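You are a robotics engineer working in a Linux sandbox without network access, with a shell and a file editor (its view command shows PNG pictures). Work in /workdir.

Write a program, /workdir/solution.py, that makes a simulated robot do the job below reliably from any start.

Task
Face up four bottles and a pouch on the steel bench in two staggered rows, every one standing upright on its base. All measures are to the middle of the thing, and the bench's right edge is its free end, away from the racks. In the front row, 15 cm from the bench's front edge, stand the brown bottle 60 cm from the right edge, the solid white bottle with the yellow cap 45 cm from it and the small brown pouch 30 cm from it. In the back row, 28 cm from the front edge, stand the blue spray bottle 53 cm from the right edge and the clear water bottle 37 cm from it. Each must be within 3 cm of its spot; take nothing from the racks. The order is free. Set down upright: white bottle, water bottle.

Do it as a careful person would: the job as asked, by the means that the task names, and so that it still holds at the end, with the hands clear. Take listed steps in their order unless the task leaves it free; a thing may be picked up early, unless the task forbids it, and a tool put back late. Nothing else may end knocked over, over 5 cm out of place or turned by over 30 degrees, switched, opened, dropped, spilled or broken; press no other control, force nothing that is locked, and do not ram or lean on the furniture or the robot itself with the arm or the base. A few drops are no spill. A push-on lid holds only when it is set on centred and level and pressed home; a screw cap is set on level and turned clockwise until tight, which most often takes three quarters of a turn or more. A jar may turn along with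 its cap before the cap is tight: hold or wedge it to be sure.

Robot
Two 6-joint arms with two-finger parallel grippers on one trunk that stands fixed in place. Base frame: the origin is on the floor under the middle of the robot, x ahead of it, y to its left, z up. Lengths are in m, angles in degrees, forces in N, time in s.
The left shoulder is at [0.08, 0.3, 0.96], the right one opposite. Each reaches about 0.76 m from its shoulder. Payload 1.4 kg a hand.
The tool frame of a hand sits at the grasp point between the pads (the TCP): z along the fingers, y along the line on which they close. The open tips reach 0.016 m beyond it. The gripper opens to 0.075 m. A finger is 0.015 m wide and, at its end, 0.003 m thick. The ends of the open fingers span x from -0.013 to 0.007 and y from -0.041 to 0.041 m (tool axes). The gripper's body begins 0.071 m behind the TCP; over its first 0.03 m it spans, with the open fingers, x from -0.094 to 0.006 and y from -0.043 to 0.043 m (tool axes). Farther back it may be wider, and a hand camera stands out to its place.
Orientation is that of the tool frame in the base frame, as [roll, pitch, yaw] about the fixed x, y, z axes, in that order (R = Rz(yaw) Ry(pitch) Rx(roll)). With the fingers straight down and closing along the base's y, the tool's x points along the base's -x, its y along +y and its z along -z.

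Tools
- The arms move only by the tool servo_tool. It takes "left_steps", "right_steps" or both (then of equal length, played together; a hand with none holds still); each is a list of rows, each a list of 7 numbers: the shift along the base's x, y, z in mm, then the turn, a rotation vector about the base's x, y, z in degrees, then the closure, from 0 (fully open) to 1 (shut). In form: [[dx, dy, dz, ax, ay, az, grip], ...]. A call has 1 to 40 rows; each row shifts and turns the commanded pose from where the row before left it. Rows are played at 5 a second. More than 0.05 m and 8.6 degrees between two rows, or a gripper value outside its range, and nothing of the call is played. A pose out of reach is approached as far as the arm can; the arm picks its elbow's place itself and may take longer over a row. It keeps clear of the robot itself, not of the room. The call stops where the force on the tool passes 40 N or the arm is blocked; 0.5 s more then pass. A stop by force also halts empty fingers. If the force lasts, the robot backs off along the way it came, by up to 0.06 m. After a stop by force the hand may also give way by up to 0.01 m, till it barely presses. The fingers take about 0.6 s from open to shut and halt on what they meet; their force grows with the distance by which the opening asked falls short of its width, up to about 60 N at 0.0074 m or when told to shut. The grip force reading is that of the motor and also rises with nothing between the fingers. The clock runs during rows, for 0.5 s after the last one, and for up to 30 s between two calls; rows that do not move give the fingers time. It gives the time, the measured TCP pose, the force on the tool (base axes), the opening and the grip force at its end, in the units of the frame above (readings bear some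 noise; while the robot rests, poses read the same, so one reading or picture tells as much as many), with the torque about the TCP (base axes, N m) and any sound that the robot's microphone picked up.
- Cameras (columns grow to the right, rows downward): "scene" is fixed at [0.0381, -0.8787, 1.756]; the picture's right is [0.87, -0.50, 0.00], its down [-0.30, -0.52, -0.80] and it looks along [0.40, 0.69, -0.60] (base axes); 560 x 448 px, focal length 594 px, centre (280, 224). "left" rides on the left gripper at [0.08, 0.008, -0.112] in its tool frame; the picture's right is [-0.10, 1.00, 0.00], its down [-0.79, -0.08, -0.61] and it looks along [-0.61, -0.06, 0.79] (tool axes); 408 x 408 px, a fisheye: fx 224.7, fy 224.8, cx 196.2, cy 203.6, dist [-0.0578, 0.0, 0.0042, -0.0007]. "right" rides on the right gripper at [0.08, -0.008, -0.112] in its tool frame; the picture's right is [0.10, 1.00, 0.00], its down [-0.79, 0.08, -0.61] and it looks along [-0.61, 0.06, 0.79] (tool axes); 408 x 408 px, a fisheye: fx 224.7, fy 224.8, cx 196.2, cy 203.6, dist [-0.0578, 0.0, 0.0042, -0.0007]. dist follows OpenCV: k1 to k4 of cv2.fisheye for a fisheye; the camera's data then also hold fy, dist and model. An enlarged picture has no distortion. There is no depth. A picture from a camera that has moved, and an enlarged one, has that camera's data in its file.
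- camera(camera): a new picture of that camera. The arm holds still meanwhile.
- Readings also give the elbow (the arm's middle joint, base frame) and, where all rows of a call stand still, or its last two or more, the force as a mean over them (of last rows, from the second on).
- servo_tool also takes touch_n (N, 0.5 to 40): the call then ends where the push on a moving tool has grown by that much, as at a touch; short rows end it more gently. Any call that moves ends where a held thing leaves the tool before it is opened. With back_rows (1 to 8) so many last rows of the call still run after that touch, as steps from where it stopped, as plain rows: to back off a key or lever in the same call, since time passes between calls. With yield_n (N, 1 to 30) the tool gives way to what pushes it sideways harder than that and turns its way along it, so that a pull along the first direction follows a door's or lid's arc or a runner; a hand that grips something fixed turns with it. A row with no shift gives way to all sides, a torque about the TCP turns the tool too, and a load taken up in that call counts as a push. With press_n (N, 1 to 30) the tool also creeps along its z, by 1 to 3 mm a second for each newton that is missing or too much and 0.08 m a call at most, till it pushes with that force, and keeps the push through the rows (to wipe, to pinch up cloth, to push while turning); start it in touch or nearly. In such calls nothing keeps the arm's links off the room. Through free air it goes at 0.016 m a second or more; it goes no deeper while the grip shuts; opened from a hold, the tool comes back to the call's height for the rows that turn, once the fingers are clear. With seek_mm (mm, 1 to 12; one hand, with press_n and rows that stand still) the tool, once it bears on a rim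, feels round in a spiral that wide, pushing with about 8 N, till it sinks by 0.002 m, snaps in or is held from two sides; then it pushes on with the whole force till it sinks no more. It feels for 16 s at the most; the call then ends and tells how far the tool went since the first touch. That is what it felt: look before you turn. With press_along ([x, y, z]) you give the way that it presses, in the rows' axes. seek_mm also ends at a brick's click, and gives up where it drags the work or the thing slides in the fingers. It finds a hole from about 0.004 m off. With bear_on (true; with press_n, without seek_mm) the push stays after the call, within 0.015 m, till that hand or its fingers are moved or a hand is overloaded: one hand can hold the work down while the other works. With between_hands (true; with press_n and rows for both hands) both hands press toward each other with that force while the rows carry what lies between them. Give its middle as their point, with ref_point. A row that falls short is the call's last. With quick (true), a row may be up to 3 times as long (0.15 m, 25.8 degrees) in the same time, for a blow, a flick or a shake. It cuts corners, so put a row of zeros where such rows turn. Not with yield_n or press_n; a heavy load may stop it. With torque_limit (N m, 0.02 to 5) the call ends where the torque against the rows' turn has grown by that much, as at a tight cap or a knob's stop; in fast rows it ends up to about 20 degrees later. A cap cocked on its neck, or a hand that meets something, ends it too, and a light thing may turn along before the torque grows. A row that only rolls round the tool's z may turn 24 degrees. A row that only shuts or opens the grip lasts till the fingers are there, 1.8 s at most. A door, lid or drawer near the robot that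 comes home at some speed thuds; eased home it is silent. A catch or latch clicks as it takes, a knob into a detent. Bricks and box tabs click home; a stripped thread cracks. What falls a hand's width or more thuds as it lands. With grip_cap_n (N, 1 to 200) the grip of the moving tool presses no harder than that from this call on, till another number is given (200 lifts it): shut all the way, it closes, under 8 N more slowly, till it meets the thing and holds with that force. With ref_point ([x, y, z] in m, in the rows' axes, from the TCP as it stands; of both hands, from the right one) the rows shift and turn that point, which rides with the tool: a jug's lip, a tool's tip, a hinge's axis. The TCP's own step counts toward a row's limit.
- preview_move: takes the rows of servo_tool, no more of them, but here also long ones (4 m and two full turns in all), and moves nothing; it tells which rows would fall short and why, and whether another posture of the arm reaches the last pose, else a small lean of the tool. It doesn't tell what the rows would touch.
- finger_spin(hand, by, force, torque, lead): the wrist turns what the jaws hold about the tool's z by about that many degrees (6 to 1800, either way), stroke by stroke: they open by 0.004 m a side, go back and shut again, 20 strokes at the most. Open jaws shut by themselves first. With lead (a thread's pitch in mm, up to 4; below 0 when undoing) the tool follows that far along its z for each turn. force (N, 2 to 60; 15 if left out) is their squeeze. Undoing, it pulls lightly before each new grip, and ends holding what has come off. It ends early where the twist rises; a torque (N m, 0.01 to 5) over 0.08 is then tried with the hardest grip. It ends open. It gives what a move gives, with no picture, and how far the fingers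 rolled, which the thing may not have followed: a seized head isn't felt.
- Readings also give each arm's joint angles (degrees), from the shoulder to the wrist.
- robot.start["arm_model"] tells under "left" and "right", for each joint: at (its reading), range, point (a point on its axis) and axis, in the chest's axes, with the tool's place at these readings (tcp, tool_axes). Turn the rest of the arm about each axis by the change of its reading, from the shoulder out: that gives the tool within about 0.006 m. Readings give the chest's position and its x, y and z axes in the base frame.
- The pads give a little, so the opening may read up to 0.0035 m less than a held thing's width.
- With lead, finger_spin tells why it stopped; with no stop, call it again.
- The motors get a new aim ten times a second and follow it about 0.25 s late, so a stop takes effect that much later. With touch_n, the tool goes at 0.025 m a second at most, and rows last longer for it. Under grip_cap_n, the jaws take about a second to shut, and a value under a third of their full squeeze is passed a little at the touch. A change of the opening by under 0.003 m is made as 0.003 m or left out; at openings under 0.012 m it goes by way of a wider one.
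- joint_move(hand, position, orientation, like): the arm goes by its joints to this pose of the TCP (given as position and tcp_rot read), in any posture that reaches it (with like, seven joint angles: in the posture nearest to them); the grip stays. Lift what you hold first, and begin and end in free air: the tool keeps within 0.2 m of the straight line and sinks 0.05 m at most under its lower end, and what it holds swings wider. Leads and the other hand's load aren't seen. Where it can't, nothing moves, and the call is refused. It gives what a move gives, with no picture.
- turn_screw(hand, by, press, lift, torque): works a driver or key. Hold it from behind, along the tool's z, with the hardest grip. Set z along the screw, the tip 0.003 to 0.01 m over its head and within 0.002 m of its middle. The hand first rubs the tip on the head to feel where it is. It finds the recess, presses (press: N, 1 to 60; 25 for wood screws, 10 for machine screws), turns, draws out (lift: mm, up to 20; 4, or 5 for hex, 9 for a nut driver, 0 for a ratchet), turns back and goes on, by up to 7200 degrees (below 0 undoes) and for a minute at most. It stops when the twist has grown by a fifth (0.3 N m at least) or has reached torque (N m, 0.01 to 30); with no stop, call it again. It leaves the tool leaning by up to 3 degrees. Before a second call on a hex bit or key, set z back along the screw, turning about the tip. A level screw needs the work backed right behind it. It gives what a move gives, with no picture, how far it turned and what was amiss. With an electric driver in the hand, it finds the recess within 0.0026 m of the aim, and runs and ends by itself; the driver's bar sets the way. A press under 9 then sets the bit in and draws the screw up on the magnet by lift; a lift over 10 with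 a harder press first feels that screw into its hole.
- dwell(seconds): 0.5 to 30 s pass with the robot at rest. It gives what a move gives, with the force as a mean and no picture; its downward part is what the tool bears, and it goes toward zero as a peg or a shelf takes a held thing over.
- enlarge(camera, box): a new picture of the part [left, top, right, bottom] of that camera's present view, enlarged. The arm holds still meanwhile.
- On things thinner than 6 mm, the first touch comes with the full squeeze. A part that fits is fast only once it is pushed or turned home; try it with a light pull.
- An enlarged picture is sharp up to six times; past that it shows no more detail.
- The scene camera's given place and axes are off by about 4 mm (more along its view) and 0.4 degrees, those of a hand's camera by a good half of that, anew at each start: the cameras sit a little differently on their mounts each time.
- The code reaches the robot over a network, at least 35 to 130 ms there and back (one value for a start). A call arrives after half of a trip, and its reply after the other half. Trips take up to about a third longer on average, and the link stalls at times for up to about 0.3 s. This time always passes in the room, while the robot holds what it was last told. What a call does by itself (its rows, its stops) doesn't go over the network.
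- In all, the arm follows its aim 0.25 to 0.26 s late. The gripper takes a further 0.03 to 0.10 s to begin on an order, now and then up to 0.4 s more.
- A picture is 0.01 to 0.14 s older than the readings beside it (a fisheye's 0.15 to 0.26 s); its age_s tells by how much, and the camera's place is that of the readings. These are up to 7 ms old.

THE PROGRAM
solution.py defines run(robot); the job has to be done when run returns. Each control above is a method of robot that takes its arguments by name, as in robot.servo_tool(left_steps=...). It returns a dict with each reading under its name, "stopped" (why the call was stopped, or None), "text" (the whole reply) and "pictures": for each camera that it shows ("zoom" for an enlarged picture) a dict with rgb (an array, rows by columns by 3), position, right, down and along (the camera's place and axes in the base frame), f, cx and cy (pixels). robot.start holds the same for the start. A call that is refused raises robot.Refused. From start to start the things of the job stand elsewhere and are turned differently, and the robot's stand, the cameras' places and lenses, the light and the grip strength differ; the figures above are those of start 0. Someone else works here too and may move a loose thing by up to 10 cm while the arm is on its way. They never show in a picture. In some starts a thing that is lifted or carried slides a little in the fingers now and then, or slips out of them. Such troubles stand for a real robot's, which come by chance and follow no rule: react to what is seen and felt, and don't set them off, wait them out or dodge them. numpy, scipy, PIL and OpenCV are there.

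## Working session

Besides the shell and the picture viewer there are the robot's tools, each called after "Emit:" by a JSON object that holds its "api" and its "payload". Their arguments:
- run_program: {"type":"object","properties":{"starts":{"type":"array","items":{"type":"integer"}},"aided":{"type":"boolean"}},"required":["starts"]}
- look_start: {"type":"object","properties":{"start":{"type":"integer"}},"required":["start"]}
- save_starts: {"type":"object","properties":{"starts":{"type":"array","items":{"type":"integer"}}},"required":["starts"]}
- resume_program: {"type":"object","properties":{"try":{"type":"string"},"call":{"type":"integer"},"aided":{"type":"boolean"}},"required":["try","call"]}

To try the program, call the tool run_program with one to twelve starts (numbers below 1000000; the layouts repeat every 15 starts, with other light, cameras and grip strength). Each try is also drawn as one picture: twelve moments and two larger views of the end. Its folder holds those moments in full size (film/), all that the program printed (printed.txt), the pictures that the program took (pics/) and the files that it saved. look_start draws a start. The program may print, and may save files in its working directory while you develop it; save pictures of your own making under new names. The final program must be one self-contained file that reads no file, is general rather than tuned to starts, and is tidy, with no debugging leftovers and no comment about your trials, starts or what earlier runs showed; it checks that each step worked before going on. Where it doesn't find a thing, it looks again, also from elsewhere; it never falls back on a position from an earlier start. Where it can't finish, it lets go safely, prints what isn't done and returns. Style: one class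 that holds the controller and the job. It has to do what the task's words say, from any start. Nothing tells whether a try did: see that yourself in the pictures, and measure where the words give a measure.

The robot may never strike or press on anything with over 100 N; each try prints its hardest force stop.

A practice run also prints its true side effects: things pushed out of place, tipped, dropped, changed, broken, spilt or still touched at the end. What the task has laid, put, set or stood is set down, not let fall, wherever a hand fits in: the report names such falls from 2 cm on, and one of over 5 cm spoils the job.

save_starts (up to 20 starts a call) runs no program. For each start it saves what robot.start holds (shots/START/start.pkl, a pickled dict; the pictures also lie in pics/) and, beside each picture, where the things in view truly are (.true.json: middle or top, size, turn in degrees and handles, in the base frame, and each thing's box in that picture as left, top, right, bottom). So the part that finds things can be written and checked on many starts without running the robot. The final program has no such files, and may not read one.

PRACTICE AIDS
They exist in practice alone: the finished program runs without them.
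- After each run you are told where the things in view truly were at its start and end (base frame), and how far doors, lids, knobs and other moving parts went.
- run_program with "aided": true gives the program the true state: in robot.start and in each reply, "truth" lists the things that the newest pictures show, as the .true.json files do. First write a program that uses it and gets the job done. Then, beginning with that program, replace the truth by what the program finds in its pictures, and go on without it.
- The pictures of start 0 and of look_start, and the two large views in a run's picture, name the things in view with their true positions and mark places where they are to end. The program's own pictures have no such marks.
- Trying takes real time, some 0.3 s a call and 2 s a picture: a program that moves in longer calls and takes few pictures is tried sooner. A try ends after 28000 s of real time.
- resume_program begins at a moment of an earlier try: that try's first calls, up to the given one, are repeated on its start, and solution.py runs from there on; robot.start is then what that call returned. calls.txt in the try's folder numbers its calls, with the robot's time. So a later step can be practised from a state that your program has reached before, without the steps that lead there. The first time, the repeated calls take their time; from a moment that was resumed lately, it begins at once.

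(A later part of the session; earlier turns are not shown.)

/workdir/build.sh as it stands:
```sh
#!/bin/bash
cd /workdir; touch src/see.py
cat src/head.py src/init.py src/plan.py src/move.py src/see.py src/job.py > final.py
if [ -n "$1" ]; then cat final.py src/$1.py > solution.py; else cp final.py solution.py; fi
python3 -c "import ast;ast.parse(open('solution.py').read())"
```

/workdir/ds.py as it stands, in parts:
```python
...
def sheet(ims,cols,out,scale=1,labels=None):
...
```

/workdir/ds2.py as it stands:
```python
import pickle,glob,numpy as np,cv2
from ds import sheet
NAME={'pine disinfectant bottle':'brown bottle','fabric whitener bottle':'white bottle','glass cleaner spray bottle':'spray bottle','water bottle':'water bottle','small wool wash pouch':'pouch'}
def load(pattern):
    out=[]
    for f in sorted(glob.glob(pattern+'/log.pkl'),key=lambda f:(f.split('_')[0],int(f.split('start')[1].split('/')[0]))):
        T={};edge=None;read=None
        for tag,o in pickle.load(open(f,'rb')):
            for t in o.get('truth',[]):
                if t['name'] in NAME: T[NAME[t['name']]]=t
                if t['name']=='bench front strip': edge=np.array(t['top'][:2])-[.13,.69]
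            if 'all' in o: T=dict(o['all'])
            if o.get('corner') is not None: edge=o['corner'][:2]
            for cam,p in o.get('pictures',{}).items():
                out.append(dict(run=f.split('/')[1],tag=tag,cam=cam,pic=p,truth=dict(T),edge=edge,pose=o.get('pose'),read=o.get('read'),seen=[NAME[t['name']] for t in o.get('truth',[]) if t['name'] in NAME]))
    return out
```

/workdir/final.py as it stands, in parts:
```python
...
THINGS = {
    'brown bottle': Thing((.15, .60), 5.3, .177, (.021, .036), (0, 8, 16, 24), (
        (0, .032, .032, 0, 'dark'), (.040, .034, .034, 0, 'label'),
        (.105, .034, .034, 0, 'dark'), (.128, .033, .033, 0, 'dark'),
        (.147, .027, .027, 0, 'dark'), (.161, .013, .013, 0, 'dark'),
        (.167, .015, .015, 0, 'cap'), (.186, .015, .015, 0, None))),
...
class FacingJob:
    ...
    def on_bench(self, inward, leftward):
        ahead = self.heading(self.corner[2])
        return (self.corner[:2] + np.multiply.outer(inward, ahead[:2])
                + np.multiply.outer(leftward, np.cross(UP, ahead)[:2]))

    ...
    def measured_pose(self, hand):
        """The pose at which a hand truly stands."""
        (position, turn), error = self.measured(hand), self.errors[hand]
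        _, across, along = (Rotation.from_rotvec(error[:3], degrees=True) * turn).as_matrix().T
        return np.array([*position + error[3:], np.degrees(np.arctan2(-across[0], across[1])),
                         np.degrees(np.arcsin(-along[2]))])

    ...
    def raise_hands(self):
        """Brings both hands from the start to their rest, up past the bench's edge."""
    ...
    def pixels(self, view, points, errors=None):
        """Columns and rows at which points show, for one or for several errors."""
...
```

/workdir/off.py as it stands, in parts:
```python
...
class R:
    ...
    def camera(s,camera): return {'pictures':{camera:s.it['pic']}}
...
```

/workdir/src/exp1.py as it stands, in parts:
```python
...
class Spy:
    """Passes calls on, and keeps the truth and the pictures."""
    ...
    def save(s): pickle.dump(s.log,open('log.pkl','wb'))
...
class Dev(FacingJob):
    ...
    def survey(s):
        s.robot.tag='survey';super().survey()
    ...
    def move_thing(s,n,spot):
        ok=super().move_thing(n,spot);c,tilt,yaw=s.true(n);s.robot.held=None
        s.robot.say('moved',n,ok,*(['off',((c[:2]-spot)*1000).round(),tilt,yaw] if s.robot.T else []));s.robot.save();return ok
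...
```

```bash
cd /workdir && for s in 4 22; do echo == $s; grep -v ' see ' runs/014_start$s/log.txt | grep -v ' plan ' | cut -c12-200; grep ' see ' runs/014_start$s/log.txt | sed -n '1p;4p;7p;10p;$p' | cut -c12-200; done; for s in 0 1 4 8; do grep -A3 'grasp pouch' runs/013_start$s/log.txt | grep -v '^--' | cut -c12-150 | tr '\n' '|' | sed 's/  */ /g;s/| grasp/\n/g';echo; done
```

```text
== 4
 corner [ 0.358 -0.482  0.665] [ 0.36  -0.475  0.   ] [1.71 1.17 1.83 0.55]
 grasp brown bottle left [  0.703   0.032   1.077 -30.      0.   ] True gap 0.0281 err [-0.  0. -1.] pushed [0. 0. 1.] 0
 carry [  0.473  -0.096   1.077 -30.      0.   ] True gap 0.0286 err [0. 0. 1.] thing [  1. -20.   1.] 1
 moved brown bottle True off [  1. -22.] 0 -89.0
 grasp spray bottle left [ 0.676  0.205  1.123 -2.327  0.   ] True gap 0.023 err [ 1. -0.  1.] pushed [ 1. -1.  1.] 0
 carry [ 0.632  0.051  1.123 -2.327  0.   ] True gap 0.023 err [-1.  1.  3.] thing [  1. -13.   1.] 1
 moved spray bottle True off [ -1. -12.] 0 -1.0
 grasp brown bottle left [  0.47   -0.108   1.077 -40.      8.   ] True gap 0.0279 err [0. 1. 1.] pushed [-1.  0.  1.] 0
 carry [  0.501   0.119   1.077 -40.      8.   ] True gap 0.0279 err [-0.  1. -1.] thing [ 2. -4.  1.] 2
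 moved brown bottle True off [ 2. -1.] 0 -89.0
 grasp white bottle right [ 0.704 -0.111  1.088 10.     8.   ] True gap 0.0281 err [1. 1. 3.] pushed [ 1. -1.  1.] 1
 carry [ 0.503 -0.031  1.088 10.     8.   ] True gap 0.0281 err [2. 3. 3.] thing [ 3. -8.  1.] 0
 moved white bottle True off [ 3. -8.] 0 -90.0
 grasp pouch right [ 0.54  -0.283  1.095 -3.835 24.   ] True gap 0.0017 err [ 1.  0. -1.] pushed [-4.  0.  0.] None
 carry [ 0.477 -0.381  1.095 -3.835 24.   ] True gap 0.0017 err [ 2. -0. -3.] thing [ 9.  2. -1.] None
 moved pouch True off [10.  5.] None -10
 grasp water bottle right [ 0.676 -0.29   1.105  0.    16.   ] True gap 0.0307 err [-1.  0.  2.] pushed [ 0. -1.  1.] 1
 carry [ 0.634 -0.109  1.105 15.    16.   ] True gap 0.0307 err [4. 0. 4.] thing [10. -5.  1.] 0
 moved water bottle True off [10. -4.] 0 -82.0
 grasp pouch right [ 0.478 -0.379  1.095 -5.269 24.   ] True gap 0.0017 err [ 1. -0.  4.] pushed [ 0. -2.  0.] None
 carry [ 0.504 -0.181  1.095 -5.269 24.   ] True gap 0.0015 err [1. 0. 6.] thing [29. -3.  0.] None
 moved pouch True off [40. -2.] None -11
 grasp pouch right [ 0.536 -0.178  1.095 -6.102 24.   ] True gap 0.0015 err [1. 0. 0.] pushed [ 0. -1.  0.] None
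 carry [ 0.504 -0.181  1.095 -6.102 24.   ] True gap 0.0015 err [ 1.  2. -2.] thing [10. -2.  0.] None
 moved pouch True off [13. -0.] None -5
   see bro 2.2(-1,12) whi 2.0(1,11) pou 1.6(-0,8,-3) spr 1.7(-3,13,-1) wat 1.1(-2,6) l[2,-4,-3,-12,13,6] r[1,1,2,-4,9,8] 
   see bro 0.9(-4,9) whi 0.5(1,12) pou 0.6(-14,-2,-2) spr 1.1(-2,15,-4) wat 0.7(-4,4) l[3,0,-2,-14,18,12] 
   see bro 2.6(-4,12) whi 1.9(-1,9) pou 1.8(-4,8,-4) spr 1.4(-2,11,-1) wat 1.1(-2,6) l[1,-4,-4,-17,12,6] r[1,0,1,-7,13,2] 
   see bro 0.4(-4,11) whi 0.5(-7,7) pou 1.0(-11,-1,-2) spr 0.9(-1,12,-5) wat 0.7(-6,1) r[1,2,2,-10,-1,-2] 
   see bro 2.6(-4,12) whi 2.4(-5,5) pou 1.9(-10,-4,8) spr 0.8(-3,10,-7) wat 0.9(-6,4) l[1,-4,-6,-11,25,5] r[2,0,3,-4,-1,-2] 
== 22
 corner [ 0.313 -0.42   0.512] [ 0.31  -0.425  0.   ] [1.13 0.76 0.44 0.3 ]
 grasp white bottle right [ 0.657 -0.072  1.088 20.     8.   ] True gap 0.0285 err [ 1.  1. -1.] pushed [0. 0. 1.] 0
 carry [ 0.459  0.032  1.088 20.     8.   ] True gap 0.0283 err [-1. -0.  1.] thing [ -6. -14.   1.] 1
 moved white bottle True off [ -8. -14.] 0 -89.0
 grasp brown bottle left [  0.658   0.071   1.077 -30.     16.   ] True gap 0.0285 err [-0. -0.  2.] pushed [1. 1. 1.] 0
 carry [  0.458   0.182   1.077 -30.     16.   ] True gap 0.0285 err [ 2. -1.  1.] thing [ -3. -23.   1.] 0
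 moved brown bottle True off [ -4. -23.] 0 -90.0
 grasp pouch right [ 0.45  -0.234  1.095 -2.732 24.   ] True gap 0.0016 err [ 3. -0.  3.] pushed [-4. -3.  0.] None
 carry [ 0.432 -0.319  1.095 -2.732 24.   ] True gap 0.0016 err [ 0.  1. -1.] thing [  4. -20.  -1.] None
 moved pouch True off [  7. -24.] None -12
 grasp water bottle right [ 0.636 -0.213  1.105 10.    24.   ] True gap 0.0301 err [-1.  1. -1.] pushed [ 0. -1.  1.] 0
 carry [ 0.59  -0.047  1.105 10.    24.   ] True gap 0.0301 err [0. 1. 0.] thing [ -1. -10.   1.] 1
 moved water bottle True off [-1. -8.] 0 35.0
 grasp pouch right [  0.44   -0.334   1.095 -15.981  40.   ] True gap 0.0016 err [2. 1. 2.] pushed [-1.  0.  0.] None
 carry [  0.461  -0.118   1.095 -15.981  40.   ] True gap 0.0016 err [3. 1. 7.] thing [ 2.  1. -1.] None
 moved pouch True off [6. 1.] None -25
 grasp pouch left [  0.468  -0.108   1.095 -28.365  24.   ] True gap 0.0016 err [ 0.  1. -0.] pushed [ 0. -1.  0.] None
 carry [  0.461  -0.118   1.095 -28.365  24.   ] True gap 0.0014 err [ 3. -2. -4.] thing [ 20. -20.  -2.] None
 moved pouch True off [ 40. -33.] None -30
 grasp pouch right [  0.503  -0.142   1.095 -17.865  40.   ] True gap 0.0016 err [ 2.  1. -0.] pushed [ 0. -1.  1.] None
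 carry [  0.461  -0.118   1.095 -17.865  40.   ] True gap 0.0016 err [3. 1. 6.] thing [  9. -12.   0.] None
 moved pouch True off [ 12. -14.] None 8
 grasp spray bottle left [ 0.609  0.276  1.123 -7.057 24.   ] True gap 0.0228 err [-1. -0.  4.] pushed [ 1. -1.  1.] 0
 carry [  0.588   0.113   1.123 -52.057  24.   ] True gap 0.0228 err [2. 3. 4.] thing [ 2. -6.  3.] 3
 moved spray bottle True off [1. 1.] 0 -51.0
 grasp spray bottle left [  0.593   0.134   1.123 -53.247  24.   ] True gap 0.0228 err [-0.  0.  1.] pushed [ 0. -1.  1.] 0
 carry [  0.588   0.113   1.123 -53.247  24.   ] True gap 0.0228 err [3. 3. 2.] thing [  1. -16.   1.] 2
 moved spray bottle True off [  3. -13.] 0 -51.0
   see bro 2.0(3,18) whi 2.2(2,16) pou 1.2(-6,6,-1) spr 1.5(2,24,-5) wat 1.1(2,14) l[-3,1,1,-9,21,6] r[-1,-4,3,0,3,9] 
   see bro 1.7(3,19) whi 0.7(1,18) pou 0.7(-6,11,-12) spr 0.3(4,25,-13) wat 1.1(2,14) l[-2,2,0,2,23,-8] 
   see bro 2.1(1,20) whi 2.5(1,18) pou 1.0(-1,10,-4) spr 1.0(4,24,-7) wat 1.4(2,14) l[-2,0,0,-6,20,-5] r[-2,-4,1,-8,12,11] 
   see bro 0.5(1,20) whi 0.8(1,18) pou 0.9(1,9,-2) spr 0.4(4,25,-14) wat 1.2(2,15) r[0,-2,1,-5,9,7] 
   see bro 2.1(1,22) whi 2.2(-0,18) pou 1.9(1,9,-32) spr 0.8(2,18,1) wat 0.6(1,14) l[-3,1,-1,-3,32,-4] r[-2,-3,2,-6,4,18] 
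 grasp pouch right [ 0.52 -0.191 1.095 0. 24. ] True gap 0.0015 err [2. 1. 6.] tcp-thing [ 2. 1. 94.] pushed [-6. -1. 0.] None| air err [ 7. 5. 18.] height 35 None| carry [ 0.48 -0.275 1.095 0. 24. ] True gap 0.0015 err [3. 1. 6.] thing [-3. -2. 0.] None| moved pouch True off [ 2. -2.] None None
 pouch right [ 0.482 -0.277 1.095 0. 32. ] True gap 0.0019 err [ 2. -0. 5.] tcp-thing [ 2. -0. 93.] pushed [1. 0. 0.] None| air err [ 3. 3. 19.] height 32 None| carry [ 0.51 -0.075 1.095 0. 32. ] True gap 0.0015 err [3. 3. 9.] thing [ 1. -4. -1.] None| moved pouch True off [-1. -4.] None None|
 grasp pouch right [ 0.499 -0.333 1.095 0. 24. ] True gap 0.0016 err [1. 1. 0.] tcp-thing [ 1. 1. 88.] pushed [-5. 0. 0.] None| air err [ 6. -4. 10.] height 32 None| carry [ 0.43 -0.425 1.095 0. 24. ] True gap 0.0016 err [ 2. -2. 0.] thing [-1. -0. -1.] None| moved pouch True off [ 1. -0.] None None
 pouch right [ 0.431 -0.425 1.095 0. 24. ] True gap 0.0016 err [ 2. -1. 1.] tcp-thing [ 2. -1. 89.] pushed [ 0. -1. 0.] None| air err [-2. -1. 2.] height 17 None| carry [ 0.46 -0.225 1.095 0. 24. ] True gap 0.0016 err [ 5. -0. 7.] thing [10. -3. -1.] None| right hand out of reach, approached as far as the arm can: row 1 (row 1: the arm can't take that pose from this posture; short by 0.0 m an
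 pouch right [ 0.479 -0.228 1.095 0. 24. ] True gap 0.0019 err [ 3. 1. -2.] tcp-thing [ 3. 1. 86.] pushed [1. 1. 0.] None| air err [-2. 2. -4.] height 19 None| carry [ 0.46 -0.225 1.095 0. 24. ] True gap 0.0019 err [-1. 1. -2.] thing [-8. -3. -1.] None| right hand out of reach, approached as far as the arm can: row 1 (row 1: the arm can't take that pose from this posture; short by 0.0 m an|
 grasp pouch right [ 0.551 -0.282 1.095 0. 24. ] True gap 0.0017 err [1. 0. 2.] tcp-thing [ 1. 0. 90.] pushed [-4. 0. 0.] None| air err [ 5. -2. 12.] height 35 None| carry [ 0.48 -0.375 1.095 0. 24. ] True gap 0.0017 err [ 1. -2. -1.] thing [-2. -5. -1.] None| moved pouch True off [-4. -7.] None None
 pouch right [ 0.476 -0.382 1.095 0. 24. ] True gap 0.0017 err [ 2. -2. 1.] tcp-thing [ 2. -2. 89.] pushed [ 0. -2. 0.] None| air err [-1. 2. 7.] height 26 None| carry [ 0.51 -0.175 1.095 0. 24. ] True gap 0.0015 err [ 1. -1. 4.] thing [ 8. -2. -1.] None| moved pouch True off [15. -4.] None None
 pouch right [ 0.525 -0.179 1.095 0. 24. ] True gap 0.0017 err [ 2. -1. 2.] tcp-thing [ 2. -1. 90.] pushed [-2. -1. 0.] None| air err [7. 3. 6.] height 26 None| carry [ 0.51 -0.175 1.095 0. 24. ] True gap 0.0015 err [3. 3. 4.] thing [ 3. -2. -1.] None| moved pouch True off [ 7. -2.] None None|
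 grasp pouch right [ 0.469 -0.224 1.095 0. 24. ] True gap 0.0016 err [3. 1. 5.] tcp-thing [ 3. 1. 93.] pushed [-4. 1. 0.] None| STOPPED stopped in row 7 (right hand): the held thing left the tool; the commanded pose is now the measured one| air err [41. 82. 44.] height 0 None| carry [ 0.43 -0.325 1.095 0. 24. ] False gap 0.0 err [ 49. 103. 72.] thing [ 45. 108. 0.] None
 pouch right [ 0.475 -0.218 1.095 0. 24. ] True gap 0.0018 err [1. 1. 3.] tcp-thing [ 1. 1. 91.] pushed [ 0. 0. -1.] None| air err [ 4. 1. 10.] height 25 None| carry [ 0.43 -0.325 1.095 0. 24. ] True gap 0.0016 err [ 3. -0. 5.] thing [10. -1. -1.] None| moved pouch True off [16. 2.] None None
 pouch right [ 0.446 -0.323 1.095 0. 32. ] True gap 0.0018 err [-1. -0. 0.] tcp-thing [-1. -0. 89.] pushed [-2. -2. 0.] None| air err [-1. 3. 7.] height 25 None| carry [ 0.46 -0.125 1.095 0. 32. ] True gap 0.0016 err [3. 2. 6.] thing [ 1. 5. -1.] None| moved pouch True off [2. 6.] None None|
```

```bash
cd /workdir && cat src/dev.py > src/exp1.py && cat >> src/exp1.py <<'E'
class Exp(Dev):
    shots=[]
    def snap(s,h,tag):
        p=s.robot.r.camera(camera='scene')['pictures']['scene'];v=SimpleNamespace(picture=p,error=np.zeros(6),pivot=np.zeros(3))
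        c,r=s.pixels(v,(s.measured_pose(h)[:3]-[0,0,.08])[None]);c,r=int(np.clip(c[0],70,490)),int(np.clip(r[0],80,368))
        z=s.robot.r.enlarge(camera='scene',box=[c-70,r-80,c+70,r+80])['pictures']['zoom']['rgb']
        s.shots.append((tag,z));pickle.dump(s.shots,open('shots.pkl','wb'))
    def carry(s,h,n,keys):
        s.snap(h,'shut %.3f p%d'%(THINGS[n].hold,keys[0,4]));ok=super().carry(h,n,keys);s.snap(h,'down');return ok
    def run(s):
        s.raise_hands();s.survey()
        for k,(v,u) in enumerate(((.15,.3),(.12,.1))*3):
            THINGS['pouch']=THINGS['pouch']._replace(hold=(.195,.201,.188)[k//2],pitches=(24,32))
            s.move_thing('pouch',s.on_bench(v,u));s.survey()
def run(robot):
    spy=Spy(robot);job=Exp(spy)
    try: job.run()
    finally: spy.save()
E
./build.sh exp1
```

```text
(no output)
```

Emit:
{"api": "run_program", "payload": {"starts": [9,4], "aided": true}}

```text
start 9: the program ran to its end; ended at 175 s after 112 calls; force stops 0; side effects: none; picture: runs/016_start9/film.png
truly, at the start (base frame, m): pine disinfectant bottle middle [0.705, -0.046, 0.992], turned -90.0 degrees; bench front strip top [0.49, 0.165, 0.9], turned -90.0 degrees; fabric whitener bottle middle [0.705, -0.186, 0.998], turned -90.0 degrees; glass cleaner spray bottle middle [0.664, 0.134, 1.02], turned 0.0 degrees; stock bench top [0.879, 0.165, 0.9], turned -90.0 degrees; water bottle middle [0.665, -0.349, 1.006], turned 107.0 degrees; small wool wash pouch middle [0.508, -0.35, 1.007], turned 0.0 degrees; top bench drawer middle [0.54, 0.557, 0.744], slid to 0.0 (shut 0.0, open 0.4); right cupboard door middle [0.397, -0.281, 0.499], turned to 0.0 degrees (shut 0.0, open 100.0); microfibre cloth middle [0.492, 0.663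, 0.903], its own corners [[0.381, 0.778, 0.903], [0.376, 0.56, 0.904], [0.596, 0.553, 0.903], [0.601, 0.771, 0.904]], 100% lying open; spray trigger middle [0.631, 0.134, 1.1], turned to -0.0 degrees (shut 0.0, open 20.0); lid middle [0.665, -0.349, 1.11], turned 107.0 degrees; left cupboard door middle [0.397, 0.111, 0.499], turned to 0.0 degrees (shut 0.0, open 100.0)
truly, at the end (base frame, m): pine disinfectant bottle middle [0.705, -0.046, 0.992], turned -90.0 degrees; bench front strip top [0.49, 0.165, 0.9], turned -90.0 degrees; fabric whitener bottle middle [0.705, -0.186, 0.998], turned -90.0 degrees; glass cleaner spray bottle middle [0.664, 0.134, 1.02], turned 0.0 degrees; stock bench top [0.879, 0.165, 0.9], turned -90.0 degrees; water bottle middle [0.665, -0.349, 1.006], turned 107.0 degrees; small wool wash pouch middle [0.519, -0.426, 1.007]; spray trigger middle [0.631, 0.134, 1.1], turned to -0.0 degrees (shut 0.0, open 20.0); lid middle [0.665, -0.349, 1.11], turned 107.0 degrees
truly, parts that move: top bench drawer slides from 0 (shut) to 400 (open) mm: 0 at the start, 0 to 0 on the way, 0 at the end; right cupboard door turns from 0 (shut) to 100 (open) degrees: 0 at the start, 0 to 0 on the way, 0 at the end; spray trigger turns from 0 (shut) to 20 (open) degrees: -0 at the start, -0 to -0 on the way, -0 at the end; left cupboard door turns from 0 (shut) to 100 (open) degrees: 0 at the start, 0 to 0 on the way, 0 at the end; printer power switch turns from 8 (shut) to -8 (open) degrees: 8 at the start, 8 to 8 on the way, 8 at the end; green print key slides from 0 (shut) to 4 (open) mm: -0 at the start, -0 to -0 on the way, -0 at the end; kitchen scale tare button slides from 0 (shut) to 2 (open) mm: -0 at the start, -0 to -0 on the way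, -0 at the end

start 4: the program ran to its end; ended at 171 s after 112 calls; force stops 0; side effects: none; picture: runs/016_start4/film.png
truly, at the start (base frame, m): pine disinfectant bottle middle [0.705, 0.02, 0.992], turned -90.0 degrees; bench front strip top [0.49, 0.215, 0.9], turned -90.0 degrees; fabric whitener bottle middle [0.705, -0.12, 0.998], turned -90.0 degrees; glass cleaner spray bottle middle [0.678, 0.19, 1.02], turned 0.0 degrees; stock bench top [0.879, 0.215, 0.9], turned -90.0 degrees; water bottle middle [0.68, -0.293, 1.006], turned -96.0 degrees; small wool wash pouch middle [0.551, -0.282, 1.007], turned 0.0 degrees; right cupboard door middle [0.397, -0.231, 0.499], turned to 0.0 degrees (shut 0.0, open 100.0); top bench drawer middle [0.54, 0.607, 0.744], slid to 0.0 (shut 0.0, open 0.4); spray trigger middle [0.645, 0.19, 1.1], turned to -0.0 degrees (shut 0.0, open 20.0); left cupboard door middle [0.397, 0.161, 0.499], turned to 0.0 degrees (shut 0.0, open 100.0); lid middle [0.68, -0.293, 1.11], turned -96.0 degrees
truly, at the end (base frame, m): pine disinfectant bottle middle [0.705, 0.02, 0.992], turned -90.0 degrees; bench front strip top [0.49, 0.215, 0.9], turned -90.0 degrees; fabric whitener bottle middle [0.705, -0.12, 0.998], turned -90.0 degrees; glass cleaner spray bottle middle [0.678, 0.19, 1.02], turned 0.0 degrees; stock bench top [0.879, 0.215, 0.9], turned -90.0 degrees; water bottle middle [0.68, -0.293, 1.006], turned -96.0 degrees; small wool wash pouch middle [0.483, -0.357, 1.007]; spray trigger middle [0.645, 0.19, 1.1], turned to -0.0 degrees (shut 0.0, open 20.0); lid middle [0.68, -0.293, 1.11], turned -96.0 degrees
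truly, parts that move: right cupboard door turns from 0 (shut) to 100 (open) degrees: 0 at the start, 0 to 0 on the way, 0 at the end; top bench drawer slides from 0 (shut) to 400 (open) mm: 0 at the start, 0 to 0 on the way, 0 at the end; spray trigger turns from 0 (shut) to 20 (open) degrees: -0 at the start, -0 to -0 on the way, -0 at the end; left cupboard door turns from 0 (shut) to 100 (open) degrees: 0 at the start, 0 to 0 on the way, 0 at the end; printer power switch turns from 8 (shut) to -8 (open) degrees: 8 at the start, 8 to 8 on the way, 8 at the end; green print key slides from 0 (shut) to 4 (open) mm: -0 at the start, -0 to -0 on the way, -0 at the end; printer lid turns from 0 (shut) to 100 (open) degrees: -0 at the start, -0 to -0 on the way, -0 at the end; kitchen scale tare button slides from 0 (shut) to 2 (open) mm: -0 at the start, -0 to -0 on the way, -0 at the end
```

```bash
cd /workdir && for s in 9 4; do grep -v ' see ' runs/016_start$s/log.txt | cut -c12-200 | tr '\n' '|' | sed 's/  */ /g;s/| grasp pouch/\n/g';echo; done; python3 -c "
from ds2 import *
S=pickle.load(open('runs/016_start9/shots.pkl','rb'));print(S[0][1].shape)
sheet([s[1] for s in S],6,'pics/al.png',300/S[0][1].shape[1],[s[0] for s in S])"
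```

```text
 corner [ 0.365 -0.537 0.415] [ 0.36 -0.525 0. ] [1.54 1.03 0.46 0.29]
 right [ 0.51 -0.358 1.095 -6.259 24. ] True gap 0.0016 err [ 2. -1. 2.] pushed [-3. -2. 0.] None| carry [ 0.513 -0.236 1.095 -6.259 24. ] True gap 0.0016 err [0. 0. 4.] thing [-6. -0. 0.] None| moved pouch True off [-1. -0.] None -9
 right [ 0.518 -0.246 1.095 -5.646 24. ] True gap 0.0016 err [ 0. 1. -0.] pushed [-3. -1. 0.] None| carry [ 0.484 -0.436 1.095 -5.646 24. ] True gap 0.0016 err [0. 1. 3.] thing [-14. 6. 0.] None| moved pouch True off [-17. 8.] None -12
 right [ 0.474 -0.436 1.101 -17.669 32. ] True gap 0.0019 err [ 0. -1. -1.] pushed [-1. -3. 0.] None| carry [ 0.513 -0.236 1.101 -17.669 32. ] True gap 0.0016 err [ 3. -0. -2.] thing [-1. 5. 0.] None| moved pouch True off [-1. 8.] None -17
 right [ 0.52 -0.238 1.101 -14.878 24. ] True gap 0.0016 err [ 1. -1. 1.] pushed [-1. -1. 0.] None| carry [ 0.484 -0.436 1.101 -14.878 24. ] True gap 0.0016 err [ 1. -1. -0.] thing [-3. 6. 0.] None| moved pouch True off [-0. 5.] None -17
 right [ 0.492 -0.441 1.088 -19.275 32. ] True gap 0.0019 err [ 1. 0. -1.] pushed [-2. -2. 0.] None| carry [ 0.513 -0.236 1.088 -19.275 32. ] True gap 0.0014 err [ 1. -1. 2.] thing [-13. -1. -1.] None| moved pouch True off [-17. -0.] None -12
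 right [ 0.504 -0.245 1.088 -9.834 24. ] True gap 0.0016 err [ 1. 0. -2.] pushed [ 1. -2. 0.] None| carry [ 0.484 -0.436 1.088 -9.834 24. ] True gap 0.0014 err [-1. 0. -0.] thing [14. 6. 1.] None| moved pouch True off [35. 10.] None -19|
 corner [ 0.358 -0.483 0.773] [ 0.36 -0.475 0. ] [1.65 1.07 1.82 0.52]
 right [ 0.539 -0.277 1.095 -2.387 24. ] True gap 0.0018 err [1. 0. 2.] pushed [-4. -3. 0.] None| carry [ 0.504 -0.181 1.095 -2.387 24. ] True gap 0.0015 err [4. 3. 1.] thing [13. -8. -1.] None| moved pouch True off [16. -7.] None -10
 right [ 0.515 -0.183 1.095 -5.874 24. ] True gap 0.0015 err [1. 1. 3.] pushed [0. 0. 0.] None| carry [ 0.477 -0.381 1.095 -5.874 24. ] True gap 0.0015 err [ 0. -2. -2.] thing [10. -9. 0.] None| moved pouch True off [ 15. -11.] None -7
 right [ 0.487 -0.391 1.101 -0.265 24. ] True gap 0.0017 err [1. 0. 3.] pushed [ 0. -2. 0.] None| carry [ 0.504 -0.181 1.101 -0.265 24. ] True gap 0.0014 err [2. 1. 2.] thing [10. -2. -1.] None| moved pouch True off [14. -3.] None 1
 right [ 0.516 -0.175 1.101 5.065 24. ] True gap 0.0017 err [2. 1. 1.] pushed [-1. 0. 0.] None| carry [ 0.477 -0.381 1.101 5.065 24. ] True gap 0.0015 err [ 1. -0. -2.] thing [15. -8. 0.] None| moved pouch True off [ 23. -10.] None 1
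 right [ 0.495 -0.39 1.088 7.399 24. ] True gap 0.0015 err [ 1. -0. -1.] pushed [ 0. -3. 0.] None| carry [ 0.504 -0.181 1.088 7.399 24. ] True gap 0.0017 err [-1. 3. 2.] thing [ 5. -0. -1.] None| moved pouch True off [3. 4.] None 2
 right [ 0.502 -0.173 1.088 7.814 24. ] True gap 0.002 err [1. 1. 1.] pushed [-1. 0. 0.] None| carry [ 0.477 -0.381 1.088 7.814 24. ] True gap 0.0017 err [-1. -0. -2.] thing [3. 7. 1.] None| moved pouch True off [ 6. 24.] None 5|
(448, 560, 3)
```

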